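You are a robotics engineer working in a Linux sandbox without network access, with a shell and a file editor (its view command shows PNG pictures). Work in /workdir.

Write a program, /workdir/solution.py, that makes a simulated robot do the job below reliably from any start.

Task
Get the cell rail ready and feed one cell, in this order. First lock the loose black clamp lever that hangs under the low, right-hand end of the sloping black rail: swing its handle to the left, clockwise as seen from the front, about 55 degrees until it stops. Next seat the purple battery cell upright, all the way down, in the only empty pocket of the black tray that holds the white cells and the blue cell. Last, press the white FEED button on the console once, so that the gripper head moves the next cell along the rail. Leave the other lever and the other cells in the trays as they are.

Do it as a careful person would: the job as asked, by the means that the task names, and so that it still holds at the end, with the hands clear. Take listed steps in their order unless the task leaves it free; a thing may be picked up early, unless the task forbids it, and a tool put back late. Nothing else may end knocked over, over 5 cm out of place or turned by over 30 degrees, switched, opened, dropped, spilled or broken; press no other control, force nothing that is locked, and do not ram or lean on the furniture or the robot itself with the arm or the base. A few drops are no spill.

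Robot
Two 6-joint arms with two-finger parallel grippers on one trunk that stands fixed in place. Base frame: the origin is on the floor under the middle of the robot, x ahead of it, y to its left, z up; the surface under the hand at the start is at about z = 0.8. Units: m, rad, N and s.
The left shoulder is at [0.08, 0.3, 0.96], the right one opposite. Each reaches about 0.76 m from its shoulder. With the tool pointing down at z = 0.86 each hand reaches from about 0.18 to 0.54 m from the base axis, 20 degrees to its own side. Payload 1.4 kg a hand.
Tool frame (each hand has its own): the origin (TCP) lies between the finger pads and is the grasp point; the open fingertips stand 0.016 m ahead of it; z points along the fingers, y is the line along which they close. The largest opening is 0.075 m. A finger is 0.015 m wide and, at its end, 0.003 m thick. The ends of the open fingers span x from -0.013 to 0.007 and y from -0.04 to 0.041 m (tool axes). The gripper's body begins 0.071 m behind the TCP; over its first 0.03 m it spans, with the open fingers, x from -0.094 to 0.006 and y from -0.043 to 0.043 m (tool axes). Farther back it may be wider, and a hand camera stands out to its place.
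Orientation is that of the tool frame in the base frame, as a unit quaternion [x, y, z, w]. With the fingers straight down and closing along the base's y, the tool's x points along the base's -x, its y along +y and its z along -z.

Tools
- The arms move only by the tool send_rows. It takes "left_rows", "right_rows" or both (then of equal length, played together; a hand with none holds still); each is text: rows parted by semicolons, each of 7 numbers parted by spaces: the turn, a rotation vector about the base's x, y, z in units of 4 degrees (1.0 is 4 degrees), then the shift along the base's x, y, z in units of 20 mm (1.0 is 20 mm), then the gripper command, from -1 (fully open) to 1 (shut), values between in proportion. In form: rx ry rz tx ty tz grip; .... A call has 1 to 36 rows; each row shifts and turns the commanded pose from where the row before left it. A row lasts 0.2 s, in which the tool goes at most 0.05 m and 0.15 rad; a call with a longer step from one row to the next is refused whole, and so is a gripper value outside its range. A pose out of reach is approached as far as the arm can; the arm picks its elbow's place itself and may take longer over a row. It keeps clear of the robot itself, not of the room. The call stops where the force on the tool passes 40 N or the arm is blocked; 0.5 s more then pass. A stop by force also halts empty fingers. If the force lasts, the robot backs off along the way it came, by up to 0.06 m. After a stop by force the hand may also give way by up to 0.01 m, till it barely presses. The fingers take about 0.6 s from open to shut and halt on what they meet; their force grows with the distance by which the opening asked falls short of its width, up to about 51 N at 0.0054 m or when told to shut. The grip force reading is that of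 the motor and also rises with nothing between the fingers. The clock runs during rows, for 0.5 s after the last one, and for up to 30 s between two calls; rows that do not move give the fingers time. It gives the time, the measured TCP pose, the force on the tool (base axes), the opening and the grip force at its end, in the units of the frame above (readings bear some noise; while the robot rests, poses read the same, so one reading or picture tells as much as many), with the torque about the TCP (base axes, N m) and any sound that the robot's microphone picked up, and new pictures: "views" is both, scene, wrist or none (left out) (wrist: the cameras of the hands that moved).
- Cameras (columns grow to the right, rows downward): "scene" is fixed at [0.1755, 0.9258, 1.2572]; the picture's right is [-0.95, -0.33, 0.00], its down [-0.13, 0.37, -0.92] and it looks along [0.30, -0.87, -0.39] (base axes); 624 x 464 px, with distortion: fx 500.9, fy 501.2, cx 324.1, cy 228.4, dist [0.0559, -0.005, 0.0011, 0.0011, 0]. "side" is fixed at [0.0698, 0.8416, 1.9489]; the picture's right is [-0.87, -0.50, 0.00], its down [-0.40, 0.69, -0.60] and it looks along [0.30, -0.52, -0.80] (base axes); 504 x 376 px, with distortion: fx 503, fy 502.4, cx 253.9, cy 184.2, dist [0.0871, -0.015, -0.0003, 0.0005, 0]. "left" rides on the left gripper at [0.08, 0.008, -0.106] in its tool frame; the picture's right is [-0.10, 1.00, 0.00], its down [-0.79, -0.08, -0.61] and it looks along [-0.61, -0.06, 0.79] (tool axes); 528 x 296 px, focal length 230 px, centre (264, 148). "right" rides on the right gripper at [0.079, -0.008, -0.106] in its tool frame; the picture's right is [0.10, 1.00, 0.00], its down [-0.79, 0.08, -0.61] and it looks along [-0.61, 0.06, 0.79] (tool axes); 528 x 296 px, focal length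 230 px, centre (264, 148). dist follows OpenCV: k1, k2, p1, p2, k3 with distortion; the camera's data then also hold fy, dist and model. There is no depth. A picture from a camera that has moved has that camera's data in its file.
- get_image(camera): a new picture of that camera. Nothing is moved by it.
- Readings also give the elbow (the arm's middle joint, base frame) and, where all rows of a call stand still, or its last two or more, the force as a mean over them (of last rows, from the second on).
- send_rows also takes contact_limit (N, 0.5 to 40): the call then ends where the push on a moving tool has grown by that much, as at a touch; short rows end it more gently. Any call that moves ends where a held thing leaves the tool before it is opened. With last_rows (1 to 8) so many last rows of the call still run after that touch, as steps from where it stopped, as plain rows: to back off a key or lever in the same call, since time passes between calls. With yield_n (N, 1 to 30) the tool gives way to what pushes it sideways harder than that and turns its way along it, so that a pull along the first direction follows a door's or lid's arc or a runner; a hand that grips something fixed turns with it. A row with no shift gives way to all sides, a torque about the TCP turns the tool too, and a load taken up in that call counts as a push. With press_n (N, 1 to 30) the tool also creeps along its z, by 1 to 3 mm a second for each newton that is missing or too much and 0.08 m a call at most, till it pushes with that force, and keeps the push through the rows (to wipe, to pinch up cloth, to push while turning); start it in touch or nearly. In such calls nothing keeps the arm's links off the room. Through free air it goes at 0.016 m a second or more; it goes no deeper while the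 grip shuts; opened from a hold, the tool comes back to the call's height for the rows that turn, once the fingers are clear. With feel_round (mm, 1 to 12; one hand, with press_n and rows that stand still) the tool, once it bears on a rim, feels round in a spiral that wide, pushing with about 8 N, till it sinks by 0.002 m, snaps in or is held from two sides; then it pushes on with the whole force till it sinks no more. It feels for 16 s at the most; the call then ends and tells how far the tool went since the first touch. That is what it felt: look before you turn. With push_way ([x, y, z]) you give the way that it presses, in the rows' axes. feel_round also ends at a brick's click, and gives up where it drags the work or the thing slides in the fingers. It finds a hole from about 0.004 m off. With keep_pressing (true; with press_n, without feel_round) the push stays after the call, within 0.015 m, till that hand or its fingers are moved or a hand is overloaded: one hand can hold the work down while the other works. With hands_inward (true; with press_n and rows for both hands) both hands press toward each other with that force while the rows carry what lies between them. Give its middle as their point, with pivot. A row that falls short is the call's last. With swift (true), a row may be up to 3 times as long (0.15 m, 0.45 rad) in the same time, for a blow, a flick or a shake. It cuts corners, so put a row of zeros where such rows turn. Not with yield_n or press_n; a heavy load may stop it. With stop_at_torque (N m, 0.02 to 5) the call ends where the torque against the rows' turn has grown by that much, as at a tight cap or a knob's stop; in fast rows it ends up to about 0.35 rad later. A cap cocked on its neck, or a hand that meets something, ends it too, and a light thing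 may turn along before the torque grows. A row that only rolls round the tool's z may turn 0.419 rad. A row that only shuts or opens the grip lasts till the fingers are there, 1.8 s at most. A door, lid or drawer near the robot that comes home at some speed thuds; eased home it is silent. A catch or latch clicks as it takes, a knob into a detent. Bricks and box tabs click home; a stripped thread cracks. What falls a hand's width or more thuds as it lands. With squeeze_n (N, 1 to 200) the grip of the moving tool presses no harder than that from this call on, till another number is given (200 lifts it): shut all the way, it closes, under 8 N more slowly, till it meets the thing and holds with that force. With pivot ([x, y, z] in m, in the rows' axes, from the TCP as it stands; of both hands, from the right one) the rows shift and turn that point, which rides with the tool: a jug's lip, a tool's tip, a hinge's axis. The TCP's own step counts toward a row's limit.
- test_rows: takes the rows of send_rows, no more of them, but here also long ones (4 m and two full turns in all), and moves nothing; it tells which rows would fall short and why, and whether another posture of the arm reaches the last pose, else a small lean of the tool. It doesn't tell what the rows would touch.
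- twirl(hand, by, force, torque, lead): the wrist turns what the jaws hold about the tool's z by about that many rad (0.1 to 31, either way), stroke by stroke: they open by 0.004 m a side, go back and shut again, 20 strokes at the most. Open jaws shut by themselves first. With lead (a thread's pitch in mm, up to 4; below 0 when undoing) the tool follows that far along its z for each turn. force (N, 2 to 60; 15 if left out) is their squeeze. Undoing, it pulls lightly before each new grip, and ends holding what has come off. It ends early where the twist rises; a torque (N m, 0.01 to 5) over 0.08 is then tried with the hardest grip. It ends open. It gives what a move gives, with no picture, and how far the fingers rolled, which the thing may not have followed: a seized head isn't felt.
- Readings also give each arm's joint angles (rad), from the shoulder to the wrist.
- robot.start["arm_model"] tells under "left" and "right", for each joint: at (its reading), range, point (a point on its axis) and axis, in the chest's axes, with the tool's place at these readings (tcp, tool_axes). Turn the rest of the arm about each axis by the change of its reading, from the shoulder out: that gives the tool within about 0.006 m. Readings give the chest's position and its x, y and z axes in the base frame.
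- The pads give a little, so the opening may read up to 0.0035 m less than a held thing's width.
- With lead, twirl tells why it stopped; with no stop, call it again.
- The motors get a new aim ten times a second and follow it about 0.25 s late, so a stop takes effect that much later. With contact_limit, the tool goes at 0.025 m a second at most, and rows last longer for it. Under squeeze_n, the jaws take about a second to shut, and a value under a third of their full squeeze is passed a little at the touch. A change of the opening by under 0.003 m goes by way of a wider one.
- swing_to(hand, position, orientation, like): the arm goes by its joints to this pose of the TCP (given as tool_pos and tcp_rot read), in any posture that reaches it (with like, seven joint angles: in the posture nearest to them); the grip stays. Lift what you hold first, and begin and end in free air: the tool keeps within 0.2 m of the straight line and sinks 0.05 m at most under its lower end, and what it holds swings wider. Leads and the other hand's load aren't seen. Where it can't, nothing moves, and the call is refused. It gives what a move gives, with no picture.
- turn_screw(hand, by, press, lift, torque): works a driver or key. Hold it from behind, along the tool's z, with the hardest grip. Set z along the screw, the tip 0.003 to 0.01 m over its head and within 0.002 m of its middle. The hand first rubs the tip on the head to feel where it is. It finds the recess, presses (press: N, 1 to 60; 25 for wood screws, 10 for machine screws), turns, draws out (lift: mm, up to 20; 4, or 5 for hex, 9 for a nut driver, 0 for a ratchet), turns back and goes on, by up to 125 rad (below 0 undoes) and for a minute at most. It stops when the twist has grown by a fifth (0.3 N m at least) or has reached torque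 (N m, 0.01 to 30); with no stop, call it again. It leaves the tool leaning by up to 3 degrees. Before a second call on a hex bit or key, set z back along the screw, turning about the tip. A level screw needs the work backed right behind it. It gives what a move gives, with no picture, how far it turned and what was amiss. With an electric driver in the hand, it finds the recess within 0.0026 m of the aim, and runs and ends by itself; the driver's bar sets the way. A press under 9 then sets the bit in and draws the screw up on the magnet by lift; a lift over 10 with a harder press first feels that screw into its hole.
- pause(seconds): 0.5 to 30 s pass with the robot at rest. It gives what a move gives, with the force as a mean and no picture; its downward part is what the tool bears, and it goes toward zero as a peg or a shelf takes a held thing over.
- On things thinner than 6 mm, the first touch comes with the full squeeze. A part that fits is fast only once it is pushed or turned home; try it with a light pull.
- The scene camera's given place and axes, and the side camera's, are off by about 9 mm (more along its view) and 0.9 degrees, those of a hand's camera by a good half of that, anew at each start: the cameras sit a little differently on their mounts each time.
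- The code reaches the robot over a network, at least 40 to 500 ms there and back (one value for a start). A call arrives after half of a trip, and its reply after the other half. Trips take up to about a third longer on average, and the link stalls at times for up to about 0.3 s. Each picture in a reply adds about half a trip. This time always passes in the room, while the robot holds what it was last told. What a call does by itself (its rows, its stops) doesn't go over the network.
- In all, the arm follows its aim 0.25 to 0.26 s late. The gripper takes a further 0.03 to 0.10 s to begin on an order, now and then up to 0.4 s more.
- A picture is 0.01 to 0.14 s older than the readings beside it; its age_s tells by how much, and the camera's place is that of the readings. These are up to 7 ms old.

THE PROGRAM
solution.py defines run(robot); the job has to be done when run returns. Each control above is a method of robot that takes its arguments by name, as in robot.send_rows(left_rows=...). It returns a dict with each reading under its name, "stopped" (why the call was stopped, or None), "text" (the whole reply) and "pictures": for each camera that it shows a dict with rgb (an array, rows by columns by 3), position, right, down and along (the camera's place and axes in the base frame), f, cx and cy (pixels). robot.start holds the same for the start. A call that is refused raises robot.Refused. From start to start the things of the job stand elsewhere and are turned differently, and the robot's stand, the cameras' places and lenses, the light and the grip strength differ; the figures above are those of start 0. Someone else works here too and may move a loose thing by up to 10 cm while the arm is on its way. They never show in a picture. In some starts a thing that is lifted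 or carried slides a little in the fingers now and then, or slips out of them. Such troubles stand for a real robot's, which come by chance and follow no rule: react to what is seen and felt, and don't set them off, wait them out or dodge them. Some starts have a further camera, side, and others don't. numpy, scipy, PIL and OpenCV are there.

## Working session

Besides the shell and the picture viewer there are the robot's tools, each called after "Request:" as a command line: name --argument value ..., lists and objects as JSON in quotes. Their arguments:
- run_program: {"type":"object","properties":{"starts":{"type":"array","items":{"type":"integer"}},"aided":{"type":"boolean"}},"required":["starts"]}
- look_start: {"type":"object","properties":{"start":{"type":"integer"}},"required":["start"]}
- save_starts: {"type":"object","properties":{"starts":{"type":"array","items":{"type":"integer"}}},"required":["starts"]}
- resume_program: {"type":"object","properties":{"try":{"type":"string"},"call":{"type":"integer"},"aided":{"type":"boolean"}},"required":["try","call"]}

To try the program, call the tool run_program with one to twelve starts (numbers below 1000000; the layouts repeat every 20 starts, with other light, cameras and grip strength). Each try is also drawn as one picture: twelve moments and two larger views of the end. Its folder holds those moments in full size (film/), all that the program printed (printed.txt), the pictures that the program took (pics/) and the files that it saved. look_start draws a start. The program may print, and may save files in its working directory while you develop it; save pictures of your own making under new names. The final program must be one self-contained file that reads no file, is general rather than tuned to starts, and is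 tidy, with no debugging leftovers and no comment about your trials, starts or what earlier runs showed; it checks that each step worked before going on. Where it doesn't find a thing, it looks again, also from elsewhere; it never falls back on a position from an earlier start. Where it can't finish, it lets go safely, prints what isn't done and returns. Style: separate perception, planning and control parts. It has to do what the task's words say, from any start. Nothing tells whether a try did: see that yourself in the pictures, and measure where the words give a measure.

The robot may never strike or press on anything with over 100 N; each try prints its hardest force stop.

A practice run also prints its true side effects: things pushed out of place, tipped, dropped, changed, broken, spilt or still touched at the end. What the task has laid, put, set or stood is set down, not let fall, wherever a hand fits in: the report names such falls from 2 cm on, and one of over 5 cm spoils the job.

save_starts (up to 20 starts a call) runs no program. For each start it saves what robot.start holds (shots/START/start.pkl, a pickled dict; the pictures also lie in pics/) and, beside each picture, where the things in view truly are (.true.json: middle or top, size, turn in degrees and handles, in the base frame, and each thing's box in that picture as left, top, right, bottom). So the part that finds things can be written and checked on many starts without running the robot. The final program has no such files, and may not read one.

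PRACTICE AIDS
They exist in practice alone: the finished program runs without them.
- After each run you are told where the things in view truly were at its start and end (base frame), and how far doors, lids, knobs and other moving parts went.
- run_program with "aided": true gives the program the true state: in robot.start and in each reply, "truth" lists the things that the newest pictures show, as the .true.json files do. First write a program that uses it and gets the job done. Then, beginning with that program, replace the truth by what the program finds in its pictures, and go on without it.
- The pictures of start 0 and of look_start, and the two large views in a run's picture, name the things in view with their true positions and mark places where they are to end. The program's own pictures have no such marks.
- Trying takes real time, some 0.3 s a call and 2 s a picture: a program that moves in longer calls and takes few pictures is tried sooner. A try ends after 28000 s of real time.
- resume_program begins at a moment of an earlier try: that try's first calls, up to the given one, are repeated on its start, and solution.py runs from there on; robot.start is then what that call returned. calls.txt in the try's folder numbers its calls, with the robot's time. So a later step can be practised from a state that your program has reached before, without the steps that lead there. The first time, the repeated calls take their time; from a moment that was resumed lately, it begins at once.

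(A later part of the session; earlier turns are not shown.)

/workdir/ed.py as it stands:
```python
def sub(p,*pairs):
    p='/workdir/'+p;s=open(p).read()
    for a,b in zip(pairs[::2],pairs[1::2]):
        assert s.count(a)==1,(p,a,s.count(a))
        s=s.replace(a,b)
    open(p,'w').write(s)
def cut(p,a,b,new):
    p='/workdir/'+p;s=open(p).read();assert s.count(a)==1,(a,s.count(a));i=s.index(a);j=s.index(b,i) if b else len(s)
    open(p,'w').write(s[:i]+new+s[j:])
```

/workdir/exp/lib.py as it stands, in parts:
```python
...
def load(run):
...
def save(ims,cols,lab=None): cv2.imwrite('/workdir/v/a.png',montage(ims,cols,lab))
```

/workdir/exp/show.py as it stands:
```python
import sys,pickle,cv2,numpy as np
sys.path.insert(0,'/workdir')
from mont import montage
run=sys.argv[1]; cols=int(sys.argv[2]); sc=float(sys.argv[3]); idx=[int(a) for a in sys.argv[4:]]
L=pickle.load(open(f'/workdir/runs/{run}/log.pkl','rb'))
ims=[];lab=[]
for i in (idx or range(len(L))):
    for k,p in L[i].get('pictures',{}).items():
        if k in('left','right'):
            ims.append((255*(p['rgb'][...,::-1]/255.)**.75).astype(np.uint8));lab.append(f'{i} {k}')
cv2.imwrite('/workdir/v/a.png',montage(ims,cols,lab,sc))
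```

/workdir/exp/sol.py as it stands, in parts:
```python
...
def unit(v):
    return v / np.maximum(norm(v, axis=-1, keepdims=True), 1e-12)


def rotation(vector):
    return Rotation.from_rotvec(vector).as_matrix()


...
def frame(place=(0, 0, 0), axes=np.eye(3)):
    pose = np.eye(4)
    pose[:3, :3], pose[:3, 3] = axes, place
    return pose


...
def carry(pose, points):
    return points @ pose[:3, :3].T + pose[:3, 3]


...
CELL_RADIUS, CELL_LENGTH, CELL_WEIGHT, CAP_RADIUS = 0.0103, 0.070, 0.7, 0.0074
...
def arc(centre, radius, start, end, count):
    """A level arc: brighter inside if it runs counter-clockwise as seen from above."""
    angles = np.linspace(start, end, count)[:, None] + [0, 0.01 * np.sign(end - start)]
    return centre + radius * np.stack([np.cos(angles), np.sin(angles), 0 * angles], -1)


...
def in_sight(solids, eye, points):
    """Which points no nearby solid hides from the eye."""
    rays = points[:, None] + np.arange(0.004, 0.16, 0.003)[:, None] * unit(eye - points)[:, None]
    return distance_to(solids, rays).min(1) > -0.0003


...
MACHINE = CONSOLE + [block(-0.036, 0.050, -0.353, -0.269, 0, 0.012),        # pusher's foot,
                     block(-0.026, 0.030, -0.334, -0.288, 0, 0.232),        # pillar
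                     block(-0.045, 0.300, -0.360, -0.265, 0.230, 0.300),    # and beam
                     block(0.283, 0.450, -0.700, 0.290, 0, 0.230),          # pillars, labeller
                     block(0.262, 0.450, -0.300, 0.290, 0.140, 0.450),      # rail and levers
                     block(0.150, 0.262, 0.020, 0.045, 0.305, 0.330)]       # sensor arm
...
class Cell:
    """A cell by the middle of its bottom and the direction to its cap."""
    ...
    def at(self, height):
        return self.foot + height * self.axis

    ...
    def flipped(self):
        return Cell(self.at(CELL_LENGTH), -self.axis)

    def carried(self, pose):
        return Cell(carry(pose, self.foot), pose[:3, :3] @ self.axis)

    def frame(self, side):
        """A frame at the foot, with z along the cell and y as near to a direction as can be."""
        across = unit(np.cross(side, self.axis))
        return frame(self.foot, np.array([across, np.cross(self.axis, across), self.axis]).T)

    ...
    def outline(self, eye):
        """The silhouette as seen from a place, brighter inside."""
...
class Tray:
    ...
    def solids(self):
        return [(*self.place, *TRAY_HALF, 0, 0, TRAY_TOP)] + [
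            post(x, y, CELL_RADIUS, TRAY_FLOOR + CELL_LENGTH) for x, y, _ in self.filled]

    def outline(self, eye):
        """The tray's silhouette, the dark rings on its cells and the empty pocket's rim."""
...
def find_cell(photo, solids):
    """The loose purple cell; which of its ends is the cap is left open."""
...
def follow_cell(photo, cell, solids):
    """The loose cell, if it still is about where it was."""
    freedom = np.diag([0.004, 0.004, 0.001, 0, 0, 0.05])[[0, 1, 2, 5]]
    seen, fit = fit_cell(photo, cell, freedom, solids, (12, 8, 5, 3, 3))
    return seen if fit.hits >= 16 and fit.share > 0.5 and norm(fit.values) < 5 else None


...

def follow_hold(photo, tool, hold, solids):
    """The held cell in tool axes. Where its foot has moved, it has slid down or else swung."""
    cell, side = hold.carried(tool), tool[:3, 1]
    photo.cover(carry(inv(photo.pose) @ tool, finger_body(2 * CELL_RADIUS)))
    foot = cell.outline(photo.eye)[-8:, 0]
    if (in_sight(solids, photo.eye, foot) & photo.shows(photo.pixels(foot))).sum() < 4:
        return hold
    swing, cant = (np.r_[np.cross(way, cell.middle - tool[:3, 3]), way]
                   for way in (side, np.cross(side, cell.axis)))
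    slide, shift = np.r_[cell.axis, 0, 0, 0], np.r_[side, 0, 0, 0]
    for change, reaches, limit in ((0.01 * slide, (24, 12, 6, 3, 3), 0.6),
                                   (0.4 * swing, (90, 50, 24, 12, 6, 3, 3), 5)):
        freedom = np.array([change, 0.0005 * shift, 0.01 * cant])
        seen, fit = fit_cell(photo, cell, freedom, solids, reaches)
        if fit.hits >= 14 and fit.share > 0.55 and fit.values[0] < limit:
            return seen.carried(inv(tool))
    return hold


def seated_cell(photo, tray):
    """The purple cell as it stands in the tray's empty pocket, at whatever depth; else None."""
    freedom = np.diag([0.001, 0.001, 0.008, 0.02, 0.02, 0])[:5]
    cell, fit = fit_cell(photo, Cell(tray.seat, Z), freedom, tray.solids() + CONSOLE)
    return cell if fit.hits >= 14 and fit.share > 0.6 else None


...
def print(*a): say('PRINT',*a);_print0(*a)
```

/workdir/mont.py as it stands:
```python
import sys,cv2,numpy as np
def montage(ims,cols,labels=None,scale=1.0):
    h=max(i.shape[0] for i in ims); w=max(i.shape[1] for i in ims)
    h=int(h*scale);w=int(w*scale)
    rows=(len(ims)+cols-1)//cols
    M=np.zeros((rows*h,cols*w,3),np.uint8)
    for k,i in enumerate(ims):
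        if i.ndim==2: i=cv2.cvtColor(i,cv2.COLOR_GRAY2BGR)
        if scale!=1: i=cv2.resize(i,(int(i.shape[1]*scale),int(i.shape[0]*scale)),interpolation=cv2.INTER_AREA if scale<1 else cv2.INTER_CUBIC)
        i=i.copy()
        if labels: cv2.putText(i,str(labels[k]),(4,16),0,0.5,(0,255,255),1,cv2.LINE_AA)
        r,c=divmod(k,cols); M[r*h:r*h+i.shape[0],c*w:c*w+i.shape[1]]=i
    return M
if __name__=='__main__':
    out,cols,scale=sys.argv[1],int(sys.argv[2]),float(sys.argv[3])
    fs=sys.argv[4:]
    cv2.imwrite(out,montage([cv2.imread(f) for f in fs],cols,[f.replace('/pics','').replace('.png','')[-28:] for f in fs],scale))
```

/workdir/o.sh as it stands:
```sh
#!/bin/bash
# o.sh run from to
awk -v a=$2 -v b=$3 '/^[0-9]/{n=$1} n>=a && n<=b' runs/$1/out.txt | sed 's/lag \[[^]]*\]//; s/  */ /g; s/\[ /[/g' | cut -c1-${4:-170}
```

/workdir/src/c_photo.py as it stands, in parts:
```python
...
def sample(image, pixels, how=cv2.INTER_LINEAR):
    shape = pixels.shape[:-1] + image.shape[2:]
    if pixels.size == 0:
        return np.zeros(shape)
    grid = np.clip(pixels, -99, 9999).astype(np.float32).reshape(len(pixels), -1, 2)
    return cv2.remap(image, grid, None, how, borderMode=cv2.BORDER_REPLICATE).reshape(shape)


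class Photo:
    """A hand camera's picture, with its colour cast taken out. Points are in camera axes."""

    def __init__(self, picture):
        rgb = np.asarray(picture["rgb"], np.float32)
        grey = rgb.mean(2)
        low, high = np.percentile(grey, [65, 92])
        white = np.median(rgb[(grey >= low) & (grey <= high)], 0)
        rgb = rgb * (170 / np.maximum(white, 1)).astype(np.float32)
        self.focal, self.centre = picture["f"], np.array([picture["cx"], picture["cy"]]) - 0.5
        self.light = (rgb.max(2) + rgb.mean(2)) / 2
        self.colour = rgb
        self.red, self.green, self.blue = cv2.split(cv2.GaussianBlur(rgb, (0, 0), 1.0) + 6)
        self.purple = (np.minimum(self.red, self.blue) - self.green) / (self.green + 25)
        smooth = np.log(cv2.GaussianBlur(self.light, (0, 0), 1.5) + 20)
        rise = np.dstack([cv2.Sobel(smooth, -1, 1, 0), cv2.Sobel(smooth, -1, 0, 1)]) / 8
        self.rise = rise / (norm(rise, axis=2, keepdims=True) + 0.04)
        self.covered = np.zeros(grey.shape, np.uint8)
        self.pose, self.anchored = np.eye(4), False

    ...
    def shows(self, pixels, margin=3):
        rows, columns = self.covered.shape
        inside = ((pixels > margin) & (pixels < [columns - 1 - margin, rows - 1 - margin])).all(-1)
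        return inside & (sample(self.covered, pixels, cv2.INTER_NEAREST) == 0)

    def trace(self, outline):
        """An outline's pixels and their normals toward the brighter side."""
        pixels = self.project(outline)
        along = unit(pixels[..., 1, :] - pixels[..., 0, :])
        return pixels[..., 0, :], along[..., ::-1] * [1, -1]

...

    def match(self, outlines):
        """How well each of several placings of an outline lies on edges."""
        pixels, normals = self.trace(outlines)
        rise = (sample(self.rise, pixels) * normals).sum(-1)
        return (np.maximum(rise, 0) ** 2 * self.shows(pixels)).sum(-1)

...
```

```bash
cd /workdir && grep -n "PRINT\|lower_and\|enter_p" runs/013_start23/out.txt | cut -c1-150 | head -20; ./o.sh 013_start23 25 36 200
```

```text
19:PRINT Done: lock the clamp lever.
46:28 enter_pocket<deliver<seat_cell 77.6 at [-17.6  81.9  79.5] err [0.9 0.1 4.6] [ 0.2 -0.4 -0.2] lag [ 1  8  3 -4  3  1] w 20.2   
48:29 lower_and_release<deliver<seat_cell 79.9 at [-18.1  81.5  79.6] err [-0.5 -0.4 14.7] [ 0.4 -0.6  0. ] lag [  0  36  16 -20   0  -1] w 20.2   
50:30 lower_and_release<deliver<seat_cell 81.8 at [-18.1  81.6  80.2] err [0.  0.1 0.6] [ 0.1 -0.1  0. ] lag [ 0  3 -3  3  2  0] w 20.2   
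51:31 grip<lower_and_release<deliver<seat_cell 83.4 at [-18.6  81.1  78.5] err [-0.5 -0.4 -1.1] [0.1 0.  0. ] lag [  1   4 -11   8   2   1] w 30.2   
52:32 move<lower_and_release<deliver 85.8 at [-18.8  81.4 115.3] err [-0.2  0.3 -3.2] [ 0.1  0.4 -0.1] lag [ 1 -6 -1  2  3 -2] w 30.2   
77:PRINT Starting again with the cell: the hand cannot get at it.
90:PRINT Starting again with the cell: the hand cannot get at it.
103:PRINT Starting again with the cell: the hand cannot get at it.
116:PRINT Starting again with the cell: the hand cannot get at it.
125:PRINT Starting again with the cell: the hand cannot get at it.
126:PRINT Not done: seat the purple cell, press FEED (the black tray with one empty pocket was not found).
127:PRINT The hand could not be cleared away (there is no free way for the hand).
25 move<pick_up<seat_cell 67.7 at [-221. 75.2 74.5] err [0.1 0.6 -0.7] [-0.3 0. 0. ] w 20.2 
 follow_hold [15.2 0.9 60. ] lean 15.0 foot [-216.1 79.9 13.1] true-err [3.3 2.7 -6.1] tilt 0 vs 5.5 28/29 26/31
26 move<travel<deliver 72.5 at [-18.7 81.2 105.8] err [-0.1 -0.1 1. ] [-0.3 -0.3 0.1] w 20.2 
 follow_hold [15.2 0.4 60.1] lean 15.0 foot [-17.6 81.2 43.9] true-err [3.2 1.5 -8.1] tilt 5 vs 0.6 21/32
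 follow_tray [-17.9 81.8 3. ] 0.1 89/110
27 move<hover<deliver 75.1 at [-18.5 81.8 93.5] err [0.1 0.4 -0.5] [-0.4 -0.3 -0. ] w 20.2 
 follow_hold [15.2 0.2 60. ] lean 15.0 foot [-17.4 81.5 31.6] true-err [3.4 0.8 -8.4] tilt 5 vs 0.6 21/32
 follow_tray [-18. 81.8 3. ] 0.1 97/110
28 enter_pocket<deliver<seat_cell 77.6 at [-17.6 81.9 79.5] err [0.9 0.1 4.6] [0.2 -0.4 -0.2] w 20.2 
 follow_hold [15.2 0.2 60. ] lean 15.0 foot [-16.1 81.8 17.6] true-err [3.5 1. -8.4] tilt 5 vs 0.8 
29 lower_and_release<deliver<seat_cell 79.9 at [-18.1 81.5 79.6] err [-0.5 -0.4 14.7] [0.4 -0.6 0. ] w 20.2 
 follow_hold [15.2 0.2 60. ] lean 15.0 foot [-15.9 82. 17.7] true-err [3.3 0.9 -8.3] tilt 4 vs 1.3 
30 lower_and_release<deliver<seat_cell 81.8 at [-18.1 81.6 80.2] err [0. 0.1 0.6] [0.1 -0.1 0. ] w 20.2 
31 grip<lower_and_release<deliver<seat_cell 83.4 at [-18.6 81.1 78.5] err [-0.5 -0.4 -1.1] [0.1 0. 0. ] w 30.2 
32 move<lower_and_release<deliver 85.8 at [-18.8 81.4 115.3] err [-0.2 0.3 -3.2] [0.1 0.4 -0.1] w 30.2 
33 move<travel<look_at 87.5 at [-19. 81.6 115.3] err [-0.2 0.2 0. ] [0. -0.1 -0. ] w 30.2 
34 move<travel<look_at 89.8 at [-18. 18.4 136.3] err [1.5 2.5 3.4] [0.2 -0.5 -0.2] w 60.3 
 follow_tray [-17.7 82.3 3. ] 0.1 97/130
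 seated_cell None 8/32
35 move<travel<look_at 92.8 at [3. 25.1 137.7] err [-1. -3.7 1.3] [0.1 0.1 -0.4] w 60.3 
 follow_tray [-18. 82.6 3. ] 0.1 123/146
 seated_cell None 4/32
36 move<travel<look_at 95.8 at [-63.6 69.9 128.1] err [-3.6 -0.3 -4.8] [0.1 0.8 0.2] w 60.3 
 follow_tray [-17.6 82. 3. ] 0.1 114/127
 seated_cell None 4/25
```

```bash
cd /workdir && ./o.sh 013_start23 22 25 200; python3 exp/show.py 013_start23 2 1.6 23 24 25 27
```

```text
22 move<pick_up<seat_cell 61.2 at [-220.5 75.1 53.6] err [2.3 0.6 1.1] [-0. -0.1 0.1] w 59.8 
 follow_cell [-221. 75.7 35.5] ax [0. 0. 57.] true-err [2. 0.7 0.5] tilt 0 vs 0.0 46/48
23 move<pick_up<seat_cell 63.3 at [-220.9 74.9 53.5] err [1.6 0.3 0.8] [-0. -0.2 -0.5] w 59.8 
 follow_cell [-221.1 76. 35.5] ax [0. 0. 57.] true-err [1.9 1. 0.5] tilt 0 vs 0.0 46/48
24 grip<pick_up<seat_cell 65.5 at [-221.1 74.6 55.2] err [1.4 0.1 2.4] [0.3 -0.5 -0.3] w 20.2 
 follow_hold [21. 0.6 58.1] lean 20.6 foot [-220.8 75.6 -6.5] true-err [2.3 1.5 -6.5] tilt 0 vs 0.3 20/33
25 move<pick_up<seat_cell 67.7 at [-221. 75.2 74.5] err [0.1 0.6 -0.7] [-0.3 0. 0. ] w 20.2 
 follow_hold [15.2 0.9 60. ] lean 15.0 foot [-216.1 79.9 13.1] true-err [3.3 2.7 -6.1] tilt 0 vs 5.5 28/29 26/31
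```

View /workdir/v/a.png

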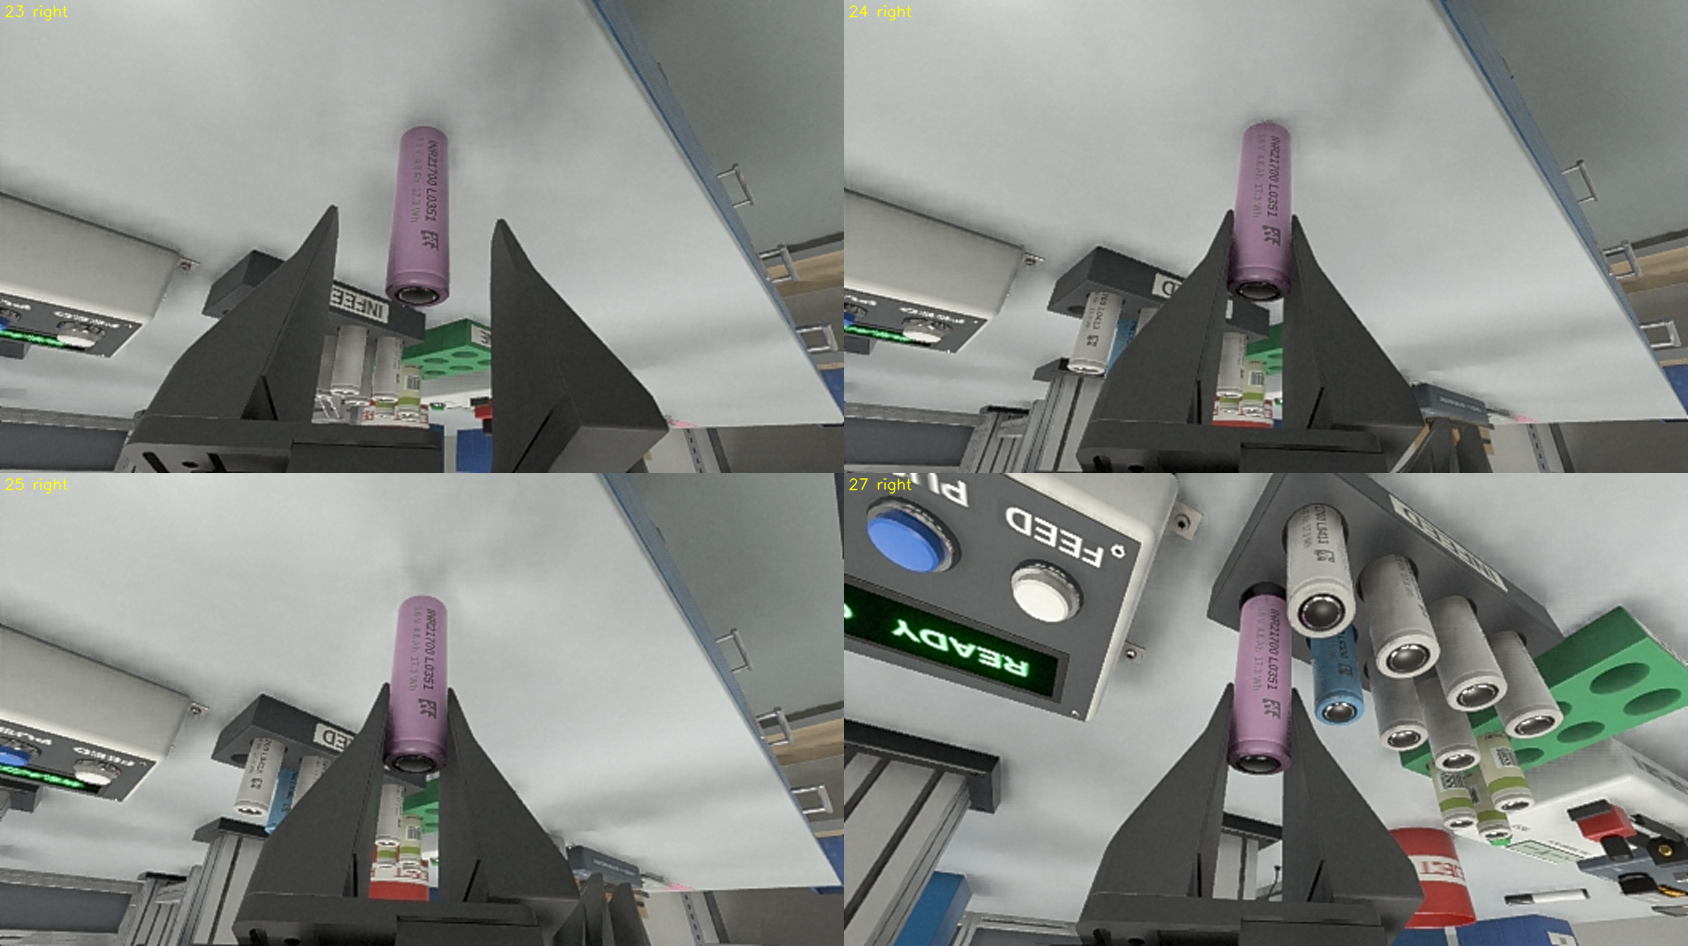

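```bash
cd /workdir && cat > exp/t19.py <<'E'
from lib import *
from t6 import lean
def chroma_rise(p):
    c=np.maximum((p.red+p.blue)/2-p.green,0)
    r=np.dstack([cv2.Sobel(c,-1,1,0),cv2.Sobel(c,-1,0,1)])/8
    return r/(norm(r,axis=2,keepdims=True)+K)
K=6
def full_outline(cell,eye):
    o=cell.outline(eye)
    cap=carry(cell.frame(np.eye(3)[abs(cell.axis).argmin()]),arc(CELL_LENGTH*Z,CAP_RADIUS,2*np.pi*15/16,0,16))
    return np.vstack([o,cap])
def moved(hold,slide,swing):
    return Cell(hold.at(-slide),hold.axis).carried(frame(axes=rotation(Y*swing)))
def search(p,hold,so):
    eye=carry(inv(p.tool),p.eye);tc=inv(p.pose)@p.tool;R=chroma_rise(p)
    def score(c):
        O=np.array([full_outline(moved(hold,*x),eye) for x in c])
        px,n=p.trace(carry(tc,O));return (np.maximum((sample(R,px)*n).sum(-1),0)**2*p.shows(px)).sum(-1)
    c=np.array(list(product(np.arange(-.016,.0161,.002),np.radians(np.arange(-20,21,2)))));s=score(c);b=c[s.argmax()]
    c=b+np.array(list(product(np.arange(-.0015,.0016,.0005),np.radians(np.arange(-1.5,1.6,.5)))));s=score(c);b=c[s.argmax()]
    return b,s.max(),score([(0,0)])[0]
if __name__=='__main__':
  for run in sys.argv[1:]:
    run=run.split('/')[-1];P=load(run);hold=None;out=[]
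    for i,p in P.items():
        so=MACHINE+p.tray.solids();w=p.r[p.r['hand']+'_width']
        if p.who[:2]==['grip','pick_up']:
            c=find_cell(P[i-1],so)
            if c is None: print('nocell',i);hold=None;continue
            c=follow_cell(P[i-1],c,so) or c;hold=c.carried(inv(p.tool))
            if hold.axis[0]>0: hold=hold.flipped()
            hold=Cell(hold.foot*[1,0,1],unit(hold.axis*[1,0,1]))
        if abs(w-.0202)>.003: hold=None
        if hold is None or p.who[1] in('lower_and_release','enter_pocket') or len(out)>9: continue
        b,s,s0=search(p,hold,so);out.append(f'{i}:{b[0]*1e3:.1f},{np.degrees(b[1]):.1f}({s0:.0f}/{s:.0f})')
    print(run,' '.join(out))
E
cd exp && time python3 t19.py ../runs/013_* ../runs/012_*
```

```text
013_start21 24:0.0,-1.0(4/4) 25:0.0,-0.5(5/5) 26:-0.5,1.0(7/7) 27:-0.5,1.0(6/6) 28:-0.5,1.0(6/6) 29:-0.5,1.0(6/6)
013_start23 24:0.0,0.0(6/6) 25:0.0,0.0(7/7) 26:8.0,-6.0(8/9) 27:8.0,-6.0(8/8)
013_start26 24:12.0,-8.5(4/4) 25:12.0,-8.5(5/5) 26:10.5,-6.0(4/5) 27:0.5,1.5(4/5) 28:1.0,1.0(4/5) 30:0.5,1.5(4/4) 31:10.5,-6.0(4/5) 33:0.5,1.5(4/5) 34:1.0,1.0(4/5) 35:10.5,-6.0(4/5)
013_start27 25:0.0,-0.5(5/5) 26:0.0,-0.5(7/7) 27:0.5,0.0(6/6) 28:6.0,-6.5(6/6) 29:0.5,0.0(6/7) 30:6.0,-6.5(6/7) 31:0.5,0.0(7/7) 32:0.5,0.0(7/7) 33:6.0,-6.5(5/6) 34:0.5,0.0(7/7)
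013_start28 23:10.0,-8.0(4/4) 24:10.0,-8.0(4/4) 25:0.0,1.5(5/6) 26:9.5,-7.0(4/5) 27:15.5,-10.5(4/5) 28:15.5,-10.5(4/5) 29:15.5,-10.5(4/5) 31:15.5,-10.5(4/5) 32:15.5,-10.5(4/4) 33:0.0,1.5(5/5)
013_start29 23:-0.5,-0.5(4/4) 24:0.0,-1.0(5/5) 25:8.5,-7.5(6/6) 26:11.5,-9.0(5/6) 27:17.5,-12.0(5/6)
013_start30 24:1.0,-0.5(4/4) 25:1.0,-0.5(5/5) 26:0.5,1.5(5/6) 27:0.5,1.5(5/5) 29:0.5,1.5(4/5) 30:0.5,1.5(4/5) 31:0.5,1.5(5/5)
013_start32 25:0.0,2.0(10/10) 26:0.0,2.0(10/11) 27:0.0,1.5(6/6) 38:0.5,-1.0(4/4) 39:1.0,-1.0(5/5) 40:0.0,1.0(6/6) 41:0.0,1.0(5/6) 42:0.0,1.0(6/6) 43:0.0,1.0(5/6) 44:0.0,1.0(6/6)
012_start0 21:11.0,-9.0(5/5) 22:11.0,-9.0(6/6) 23:8.0,-6.0(6/7) 24:8.0,-6.0(6/6)
012_start12 
012_start15 24:-1.0,1.5(5/5) 25:-1.0,1.5(6/6) 26:11.5,-16.0(4/4) 27:0.0,0.5(3/4) 28:13.0,-17.0(4/4) 30:-0.5,1.5(4/4) 31:15.0,-18.5(4/4) 32:16.5,-19.5(4/4)
012_start17 23:0.0,0.0(5/5) 24:0.0,0.0(6/6) 25:0.0,0.5(6/7) 26:0.0,0.5(6/6) 27:0.0,0.5(6/6)
012_start2 27:-1.5,2.0(4/5) 28:-2.0,3.0(5/6) 29:1.5,-3.5(6/6) 30:1.5,-3.5(4/4) 31:1.5,-3.0(4/4) 32:1.5,-3.0(4/4) 34:-1.0,1.5(4/5) 35:-0.5,-0.5(5/6) 46:2.0,-4.5(4/4) 47:1.0,-3.0(5/5)
012_start5 21:5.0,-5.0(5/5) 22:0.0,1.0(6/6) 23:0.5,1.0(6/7) 24:0.5,0.5(7/7) 36:0.5,-0.5(6/6) 37:0.0,-0.5(7/7) 38:6.0,-6.0(6/7) 39:17.5,-14.5(5/6) 40:17.0,-14.0(5/6) 41:15.5,-13.0(6/7)
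real	0m18.376s
user	0m17.587s
sys	0m0.964s
```

```bash
cd /workdir/exp && python3 -c "
from lib import *
ims=[];lab=[]
for run,idx in (('013_start26',(24,25,27)),('013_start28',(23,24,27)),('012_start15',(24,25,28)),('012_start2',(27,28,31)),('013_start32',(25,26,27)),('012_start5',(36,37,40))):
    P=load(run)
    for i in idx:
        ims.append(cv2.resize((255*(P[i].rgb[50:210,228:300,::-1]/255.)**.8).astype(np.uint8),None,fx=3,fy=3,interpolation=cv2.INTER_CUBIC));lab.append(f'{run[4:]} {i}')
save(ims,9,lab)
"
```

```text
(no output)
```

View /workdir/v/a.png

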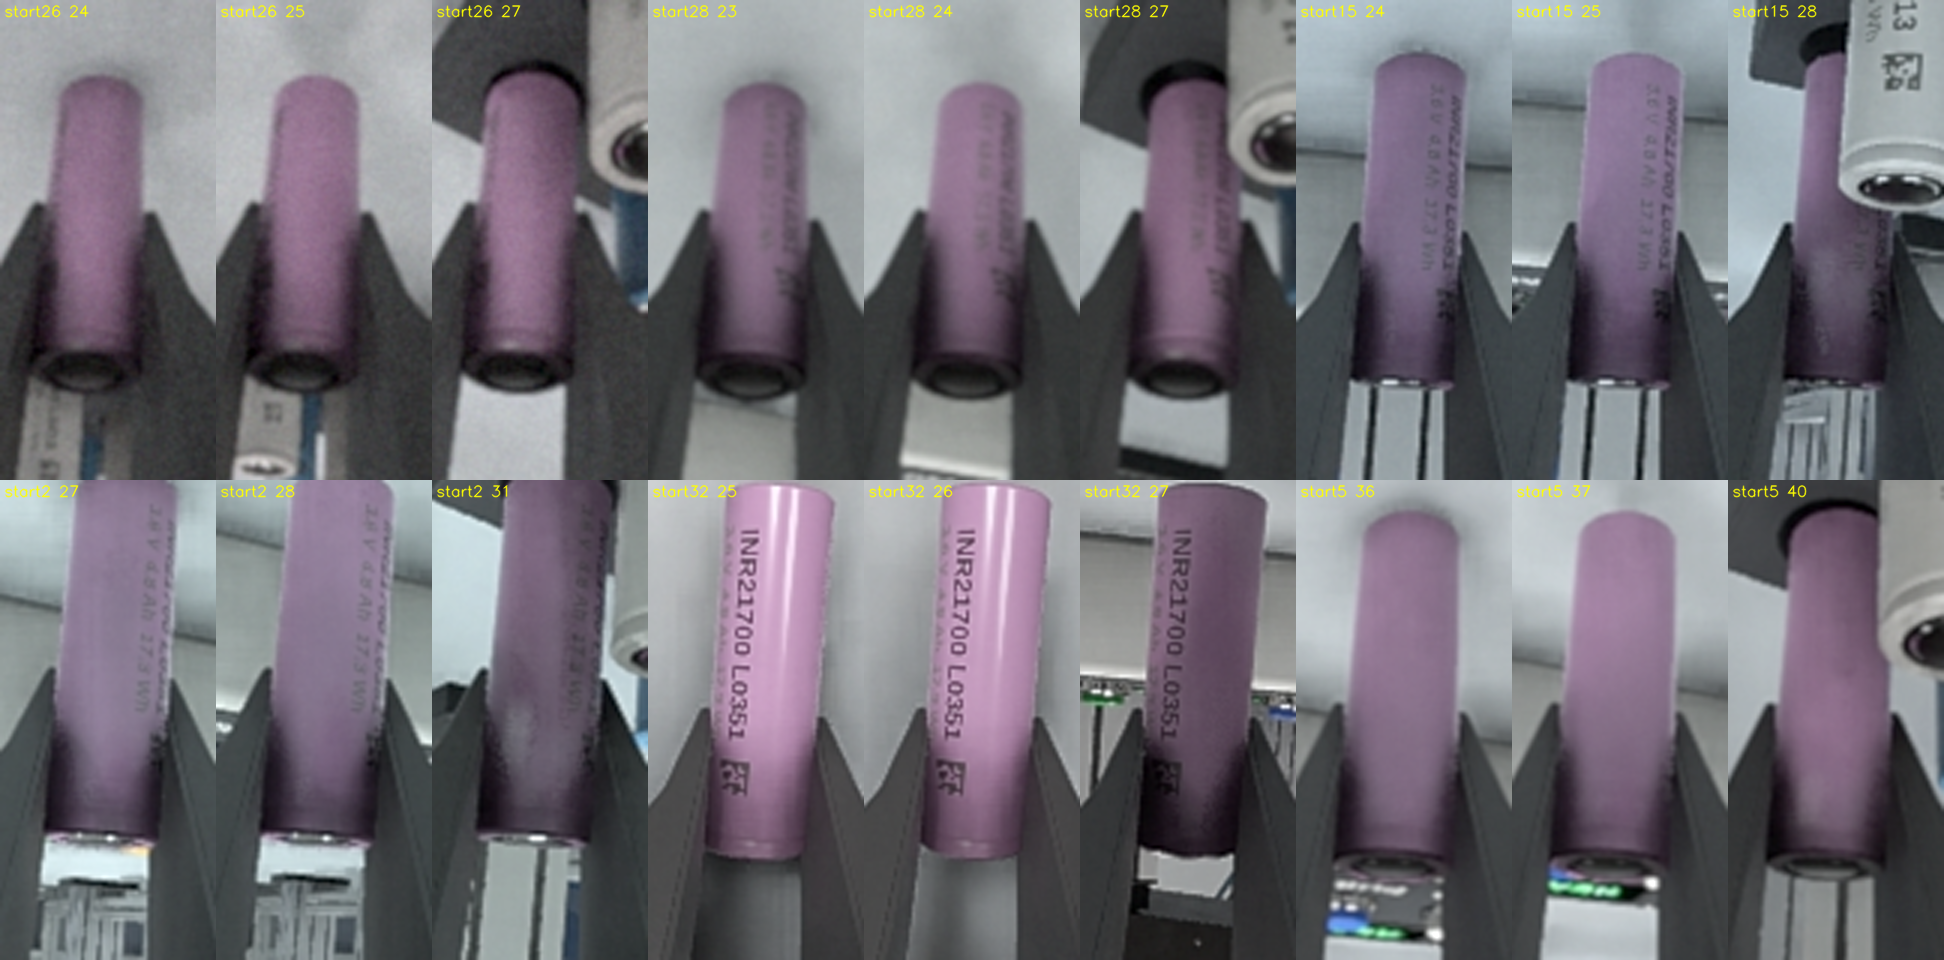

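```bash
cd /workdir && python3 - <<'E'
from ed import *
sub('src/c_photo.py',
'''class Photo:
    """A hand''','''def rises(image, faint):
    """At each pixel, a vector up the image's slope; its length nears 1 unless the slope is faint."""
    slope = np.dstack([cv2.Sobel(image, -1, 1, 0), cv2.Sobel(image, -1, 0, 1)]) / 8
    return slope / (norm(slope, axis=2, keepdims=True) + faint)


class Photo:
    """A hand''',
'''        smooth = np.log(cv2.GaussianBlur(self.light, (0, 0), 1.5) + 20)
        rise = np.dstack([cv2.Sobel(smooth, -1, 1, 0), cv2.Sobel(smooth, -1, 0, 1)]) / 8
        self.rise = rise / (norm(rise, axis=2, keepdims=True) + 0.04)
''','''        self.to_light = rises(np.log(cv2.GaussianBlur(self.light, (0, 0), 1.5) + 20), 0.04)
        self.to_purple = rises(np.maximum(np.minimum(self.red, self.blue) - self.green, 0), 2.0)
''',
'''    def match(self, outlines):
        """How well each of several placings of an outline lies on edges."""
        pixels, normals = self.trace(outlines)
        rise = (sample(self.rise, pixels) * normals).sum(-1)
''','''    def match(self, outlines, purple=False):
        """How well each of several placings of an outline lies on bright or purple edges."""
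        pixels, normals = self.trace(outlines)
        rise = (sample(self.to_purple if purple else self.to_light, pixels) * normals).sum(-1)
''')
cut('src/d_things.py','def follow_hold(','def seated_cell(','''def follow_hold(photo, tool, hold, solids):
    """The held cell in tool axes. Where its foot has clearly moved, it has slid or else swung."""
    to_camera, eye = inv(photo.pose) @ tool, carry(inv(tool), photo.eye)
    foot = carry(tool, hold.outline(eye)[-8:, 0])
    if (in_sight(solids, photo.eye, foot) & photo.shows(photo.pixels(foot))).sum() < 4:
        return hold

    def best(holds):
        scores = photo.match(carry(to_camera, np.array([h.outline(eye) for h in holds])), purple=True)
        return scores.max(), holds[scores.argmax()]

    kept, _ = best([hold.slid(by) for by in np.arange(-0.002, 0.002, 0.0005)])
    slid = best([hold.slid(by) for by in np.arange(0.002, 0.03, 0.0005)])
    swung = best([hold.carried(frame(axes=rotation(Y * by))) for by in np.arange(-1.6, 1.6, 0.015)])
    options = (kept + 1.5, hold), (slid[0] + 1.0, slid[1]), swung
    DBG.append((kept,slid[0],swung[0]))
    return max(options, key=lambda option: option[0])[1]


''')
sub('src/b_shapes.py','''    def carried(self, pose):''','''    def slid(self, by):
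        return Cell(self.at(-by), self.axis)

    def carried(self, pose):''')
E
echo "DBG=[]" > exp/dbg.py; ./build.sh exp/sol.py exp/dbg.py && cat > exp/t18.py <<'E'
from lib import *
from t6 import lean
for run in sys.argv[1:]:
    run=run.split('/')[-1];P=load(run);hold=None;out=[];M=[]
    for i,p in P.items():
        so=MACHINE+p.tray.solids();w=p.r[p.r['hand']+'_width']
        if p.who[:2]==['grip','pick_up']:
            c=find_cell(P[i-1],so)
            if c is None: print('nocell',i);hold=None;continue
            c=follow_cell(P[i-1],c,so) or c;hold=c.carried(inv(p.tool))
            if hold.axis[0]>0: hold=hold.flipped()
            hold=Cell(hold.foot*[1,0,1],unit(hold.axis*[1,0,1]))
        if abs(w-.0202)>.003: hold=None
        if hold is None or p.who[1] in('lower_and_release','enter_pocket') or len(out)>11: continue
        r=[]
        for h0 in (hold,hold.slid(-.004),hold.slid(-.012),hold.carried(frame(axes=rotation(Y*.3))),hold.carried(frame(axes=rotation(-Y*.3)))):
            DBG.clear();h=follow_hold(p,p.tool,h0,so)
            r.append(norm(h.foot-hold.foot)*1e3 if DBG else np.nan)
            if h0 is hold and DBG: M.append(np.array(DBG[0])-[0,DBG[0][0],DBG[0][0]])
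        out.append([i]+r)
    if not out: continue
    o=np.array(out);print(run,len(o),'hid',np.isnan(o[:,1]).sum(),'med',np.nanmedian(o[:,1:],0),'max',np.nanmax(o[:,1:],0),'score',np.min(M,0)[0].round(1),np.max(M,0)[1:])
E
cd exp; time python3 t18.py ../runs/013_* ../runs/012_*
```

```text
013_start21 6 hid 0 med [ 0.   1.   1.   0.3 34.8] max [ 0.   1.   1.   0.5 34.8] score 9.5 [-0.6 -0. ]
013_start23 4 hid 0 med [ 0.   1.   1.   0.3 35.6] max [ 0.   2.   2.   1.1 35.6] score 11.4 [ 0.1 -0. ]
013_start26 12 hid 0 med [0.  2.  2.  2.5 2.5] max [ 0.   2.5  2.5  2.5 34.1] score 8.6 [0.2 0.5]
013_start27 12 hid 0 med [ 0.   0.5  0.5  0.3 28.4] max [ 0.   1.   1.   0.5 28.9] score 10.3 [-0.9 -0. ]
013_start28 10 hid 0 med [ 0.   1.   1.   1.  34.2] max [ 0.   1.5  1.5 51.8 34.2] score 7.1 [-0.1  0.2]
013_start29 5 hid 0 med [ 0.   1.   1.   0.5 34.2] max [ 0.   1.   1.   1.3 34.6] score 9.2 [-1.2  0.1]
013_start30 7 hid 0 med [0.  2.  2.  2.5 2.5] max [0.  2.  2.  2.5 2.5] score 8.0 [0.5 0.2]
013_start32 11 hid 0 med [ 0.   0.5  0.5  1.  34.7] max [ 0.   0.5  0.5  2.7 34.7] score 9.6 [-0.2  0. ]
012_start0 4 hid 0 med [ 0.   0.5  0.5  0.4 35. ] max [ 0.   1.   1.   0.5 35. ] score 10.3 [-0.6  0.1]
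012_start15 8 hid 0 med [ 0.   0.5  0.5  1.  21. ] max [ 0.   1.   1.   1.8 22. ] score 7.9 [-1.3  0. ]
012_start17 5 hid 0 med [0.  0.5 0.5 0.3 0.3] max [0. 1. 1. 1. 1.] score 10.6 [-0.4  0.1]
012_start2 12 hid 0 med [ 0.   0.   0.   0.3 21.1] max [ 0.   1.   1.   1.3 22.8] score 7.5 [-1.6  0. ]
012_start5 12 hid 0 med [ 0.   0.5  0.5  0.5 29.9] max [ 0.   1.   1.   1.8 31.6] score 9.0 [-0.2  0.2]
real	0m28.916s
user	0m28.068s
sys	0m1.044s
```

```bash
cd /workdir && ./o.sh 013_start23 37 60 170 | tail -22; cat exp/t6.py exp/t12.py; ls runs/013_start23 runs/013_start23/film
```

```text
 find_tray [-18. 82. 3.] 0.1 73/107 84/129 115/133 114/131 111/130 132/143
51 move<travel<look_at 176.4 at [-71.3 26.3 182.1] err [-1.4 1.2 0.7] [0.2 0.3 -0. ] w 60.3 
 find_cell [43.4 55.5 10.3] ax [-50. -27.4 0. ] true-err [-0.6 0.5 -0.7] tilt 90 vs 90.0 14/48 38/48
52 move<travel<look_at 184.0 at [-42.9 35.4 150.3] err [-2.6 2.5 -0.1] [0.1 -0.4 0.5] w 60.3 
 find_cell [43.8 54.5 10.3] ax [49.1 28.9 0. ] true-err [-0.2 -0.5 -0.7] tilt 90 vs 90.0 13/42 35/41
53 move<travel<look_at 187.0 at [-3. 11.8 109. ] err [0.2 1.6 2.6] [0.2 -0.2 0. ] w 60.3 
 follow_cell [43.2 55.4 10.4] ax [-50.1 -27.1 -0. ] true-err [-0.8 0.4 -0.6] tilt 90 vs 90.0 28/31
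 marks [-3.]
 grasp 0.003 None
 grasp 0.0 None
PRINT Starting again with the cell: the hand cannot get at it.
54 move<travel<look_at 190.3 at [-80.6 65.6 209.6] err [1.1 -0.7 -1. ] [-0. -0.1 0.2] w 60.3 
 marks [61. 55. 51. 53. 1. 51. 52. 47.]
 find_tray [-17.9 81.9 3. ] 0.1 116/132 118/130 88/129 72/106 49/125 130/141
55 move<travel<look_at 199.3 at [-70.1 26.4 180.1] err [0.3 1.8 -1.4] [0.1 0.8 -0.1] w 60.3 
 find_cell [43.4 55.8 10.3] ax [-50. -27.3 0. ] true-err [-0.6 0.8 -0.7] tilt 90 vs 90.0 17/48 37/48
 find_cell [43.4 55.8 10.3] ax [-50. -27.3 0. ] true-err [-0.6 0.8 -0.7] tilt 90 vs 90.0 17/48 37/48
 grasp 0.003 None
 grasp 0.0 None
PRINT Starting again with the cell: the hand cannot get at it.
PRINT Not done: seat the purple cell, press FEED (the black tray with one empty pocket was not found).
PRINT The hand could not be cleared away (there is no free way for the hand).
from lib import *
# offline planning check over layouts
FY={**{k:.421 for k in(0,10,18)},**{k:-.079 for k in(1,2,4,11,13,14,17,19)},**{k:-.179 for k in(3,5,6,7,8,12,15,16)},9:-.229}
D={0:(.432,.336,.317),1:(.473,.287,-.221),2:(.592,.427,-.203),3:(.499,.294,-.104),4:(.484,.27,-.057),5:(.62,.373,-.306),6:(.413,.283,-.15),7:(.595,.349,-.24),8:(.512,.315,-.229),9:(.428,.291,-.367),10:(.441,.274,.31),11:(.49,.308,-.067),12:(.411,.275,-.277),13:(.629,.417,-.066),14:(.593,.413,-.127),15:(.638,.437,-.303),16:(.618,.353,-.154),17:(.457,.242,-.237),18:(.6,.394,.281),19:(.483,.292,-.149)}
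def setup(k):
    S=pickle.load(open(f'/workdir/shots/{k}/start.pkl','rb'));h='left' if FY[k]>0 else 'right'
    t=Tracker(Linkage(S,h),S);O=np.array([.517,FY[k],.8]);t.base=frame(-O);t.found=True
    tray=Tray(np.array([D[k][0]-.517-.019,.139,0]),4);return Planner(t,tray),np.r_[D[k][1:],.8]-O
lean=lambda h:round(np.degrees(np.arctan2(-h.axis[0],-h.axis[2])))
if __name__=='__main__':
  for k in range(20):
    P,c=setup(k);a=rotation(Z*.436)@X
    cell=Cell(c,Z) if k!=12 else Cell(c+.0105*Z-.035*a,a)
    t0=time.time();g=plan_grasp(P.tracker,P.tray,cell)
    if not g: print(k,'none');continue
    hold,yaw=g;py=P.put_yaw(hold,P.tray.seat);s=''
    if py is not None:
        r=P.route(shifted(holding_pose(hold,cell,yaw),.02*Z),holding_pose(hold,Cell(P.tray.seat+.045*Z,Z),py),hold)
        s=f'q3 {P.tracker.angles_for(holding_pose(hold,Cell(P.tray.seat,Z),py),P.tracker.linkage.home)[0][2]:.2f} put {py:.0f} out {P.outward(P.tray.seat):.0f} route {r and [round(hold.carried(p).foot[2]*1e3) for p in r]}'
    else: s=str(P.standing_rest(hold,P.spare_places(c)))
    print(k,'lean',lean(hold),'depth %.0f'%(70-1e3*norm(hold.foot-[-.002,0,0])),'yaw %.0f'%yaw,s,'%.1fs'%(time.time()-t0))
from t6 import *
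P,c=setup(12);R=Planner(P.tracker,P.tray,.003)
for m in [c,np.array([-.18,-.1,0]),np.array([-.11,-.1,0]),np.array([-.085,-.05,0]),np.array([-.26,.02,0])][int(sys.argv[1])::2]:
    s=''
    for d in range(25,385,45):
        a=direction(d);cell=Cell(m+.0103*Z-.035*a,a);t0=time.time()
        v=[int(P.view(e.at(.07),bearing(-e.axis),35,.22,.03) is not None) for e in (cell,cell.flipped())]
        g=R.grasp(cell) or P.grasp(cell)
        s+=f' | {d}: {v[0]}{v[1]} {g and lean(g[0])} {time.time()-t0:.0f}s'
    print(m*1e3,s)
runs/013_start23:
calls.txt
film
film.png
log.pkl
out.txt
pics
printed.txt
solution.py

runs/013_start23/film:
00_0s.png
01_13s.png
02_31s.png
03_43s.png
04_61s.png
05_75s.png
06_93s.png
07_111s.png
08_133s.png
09_155s.png
10_187s.png
11_200s.png
```

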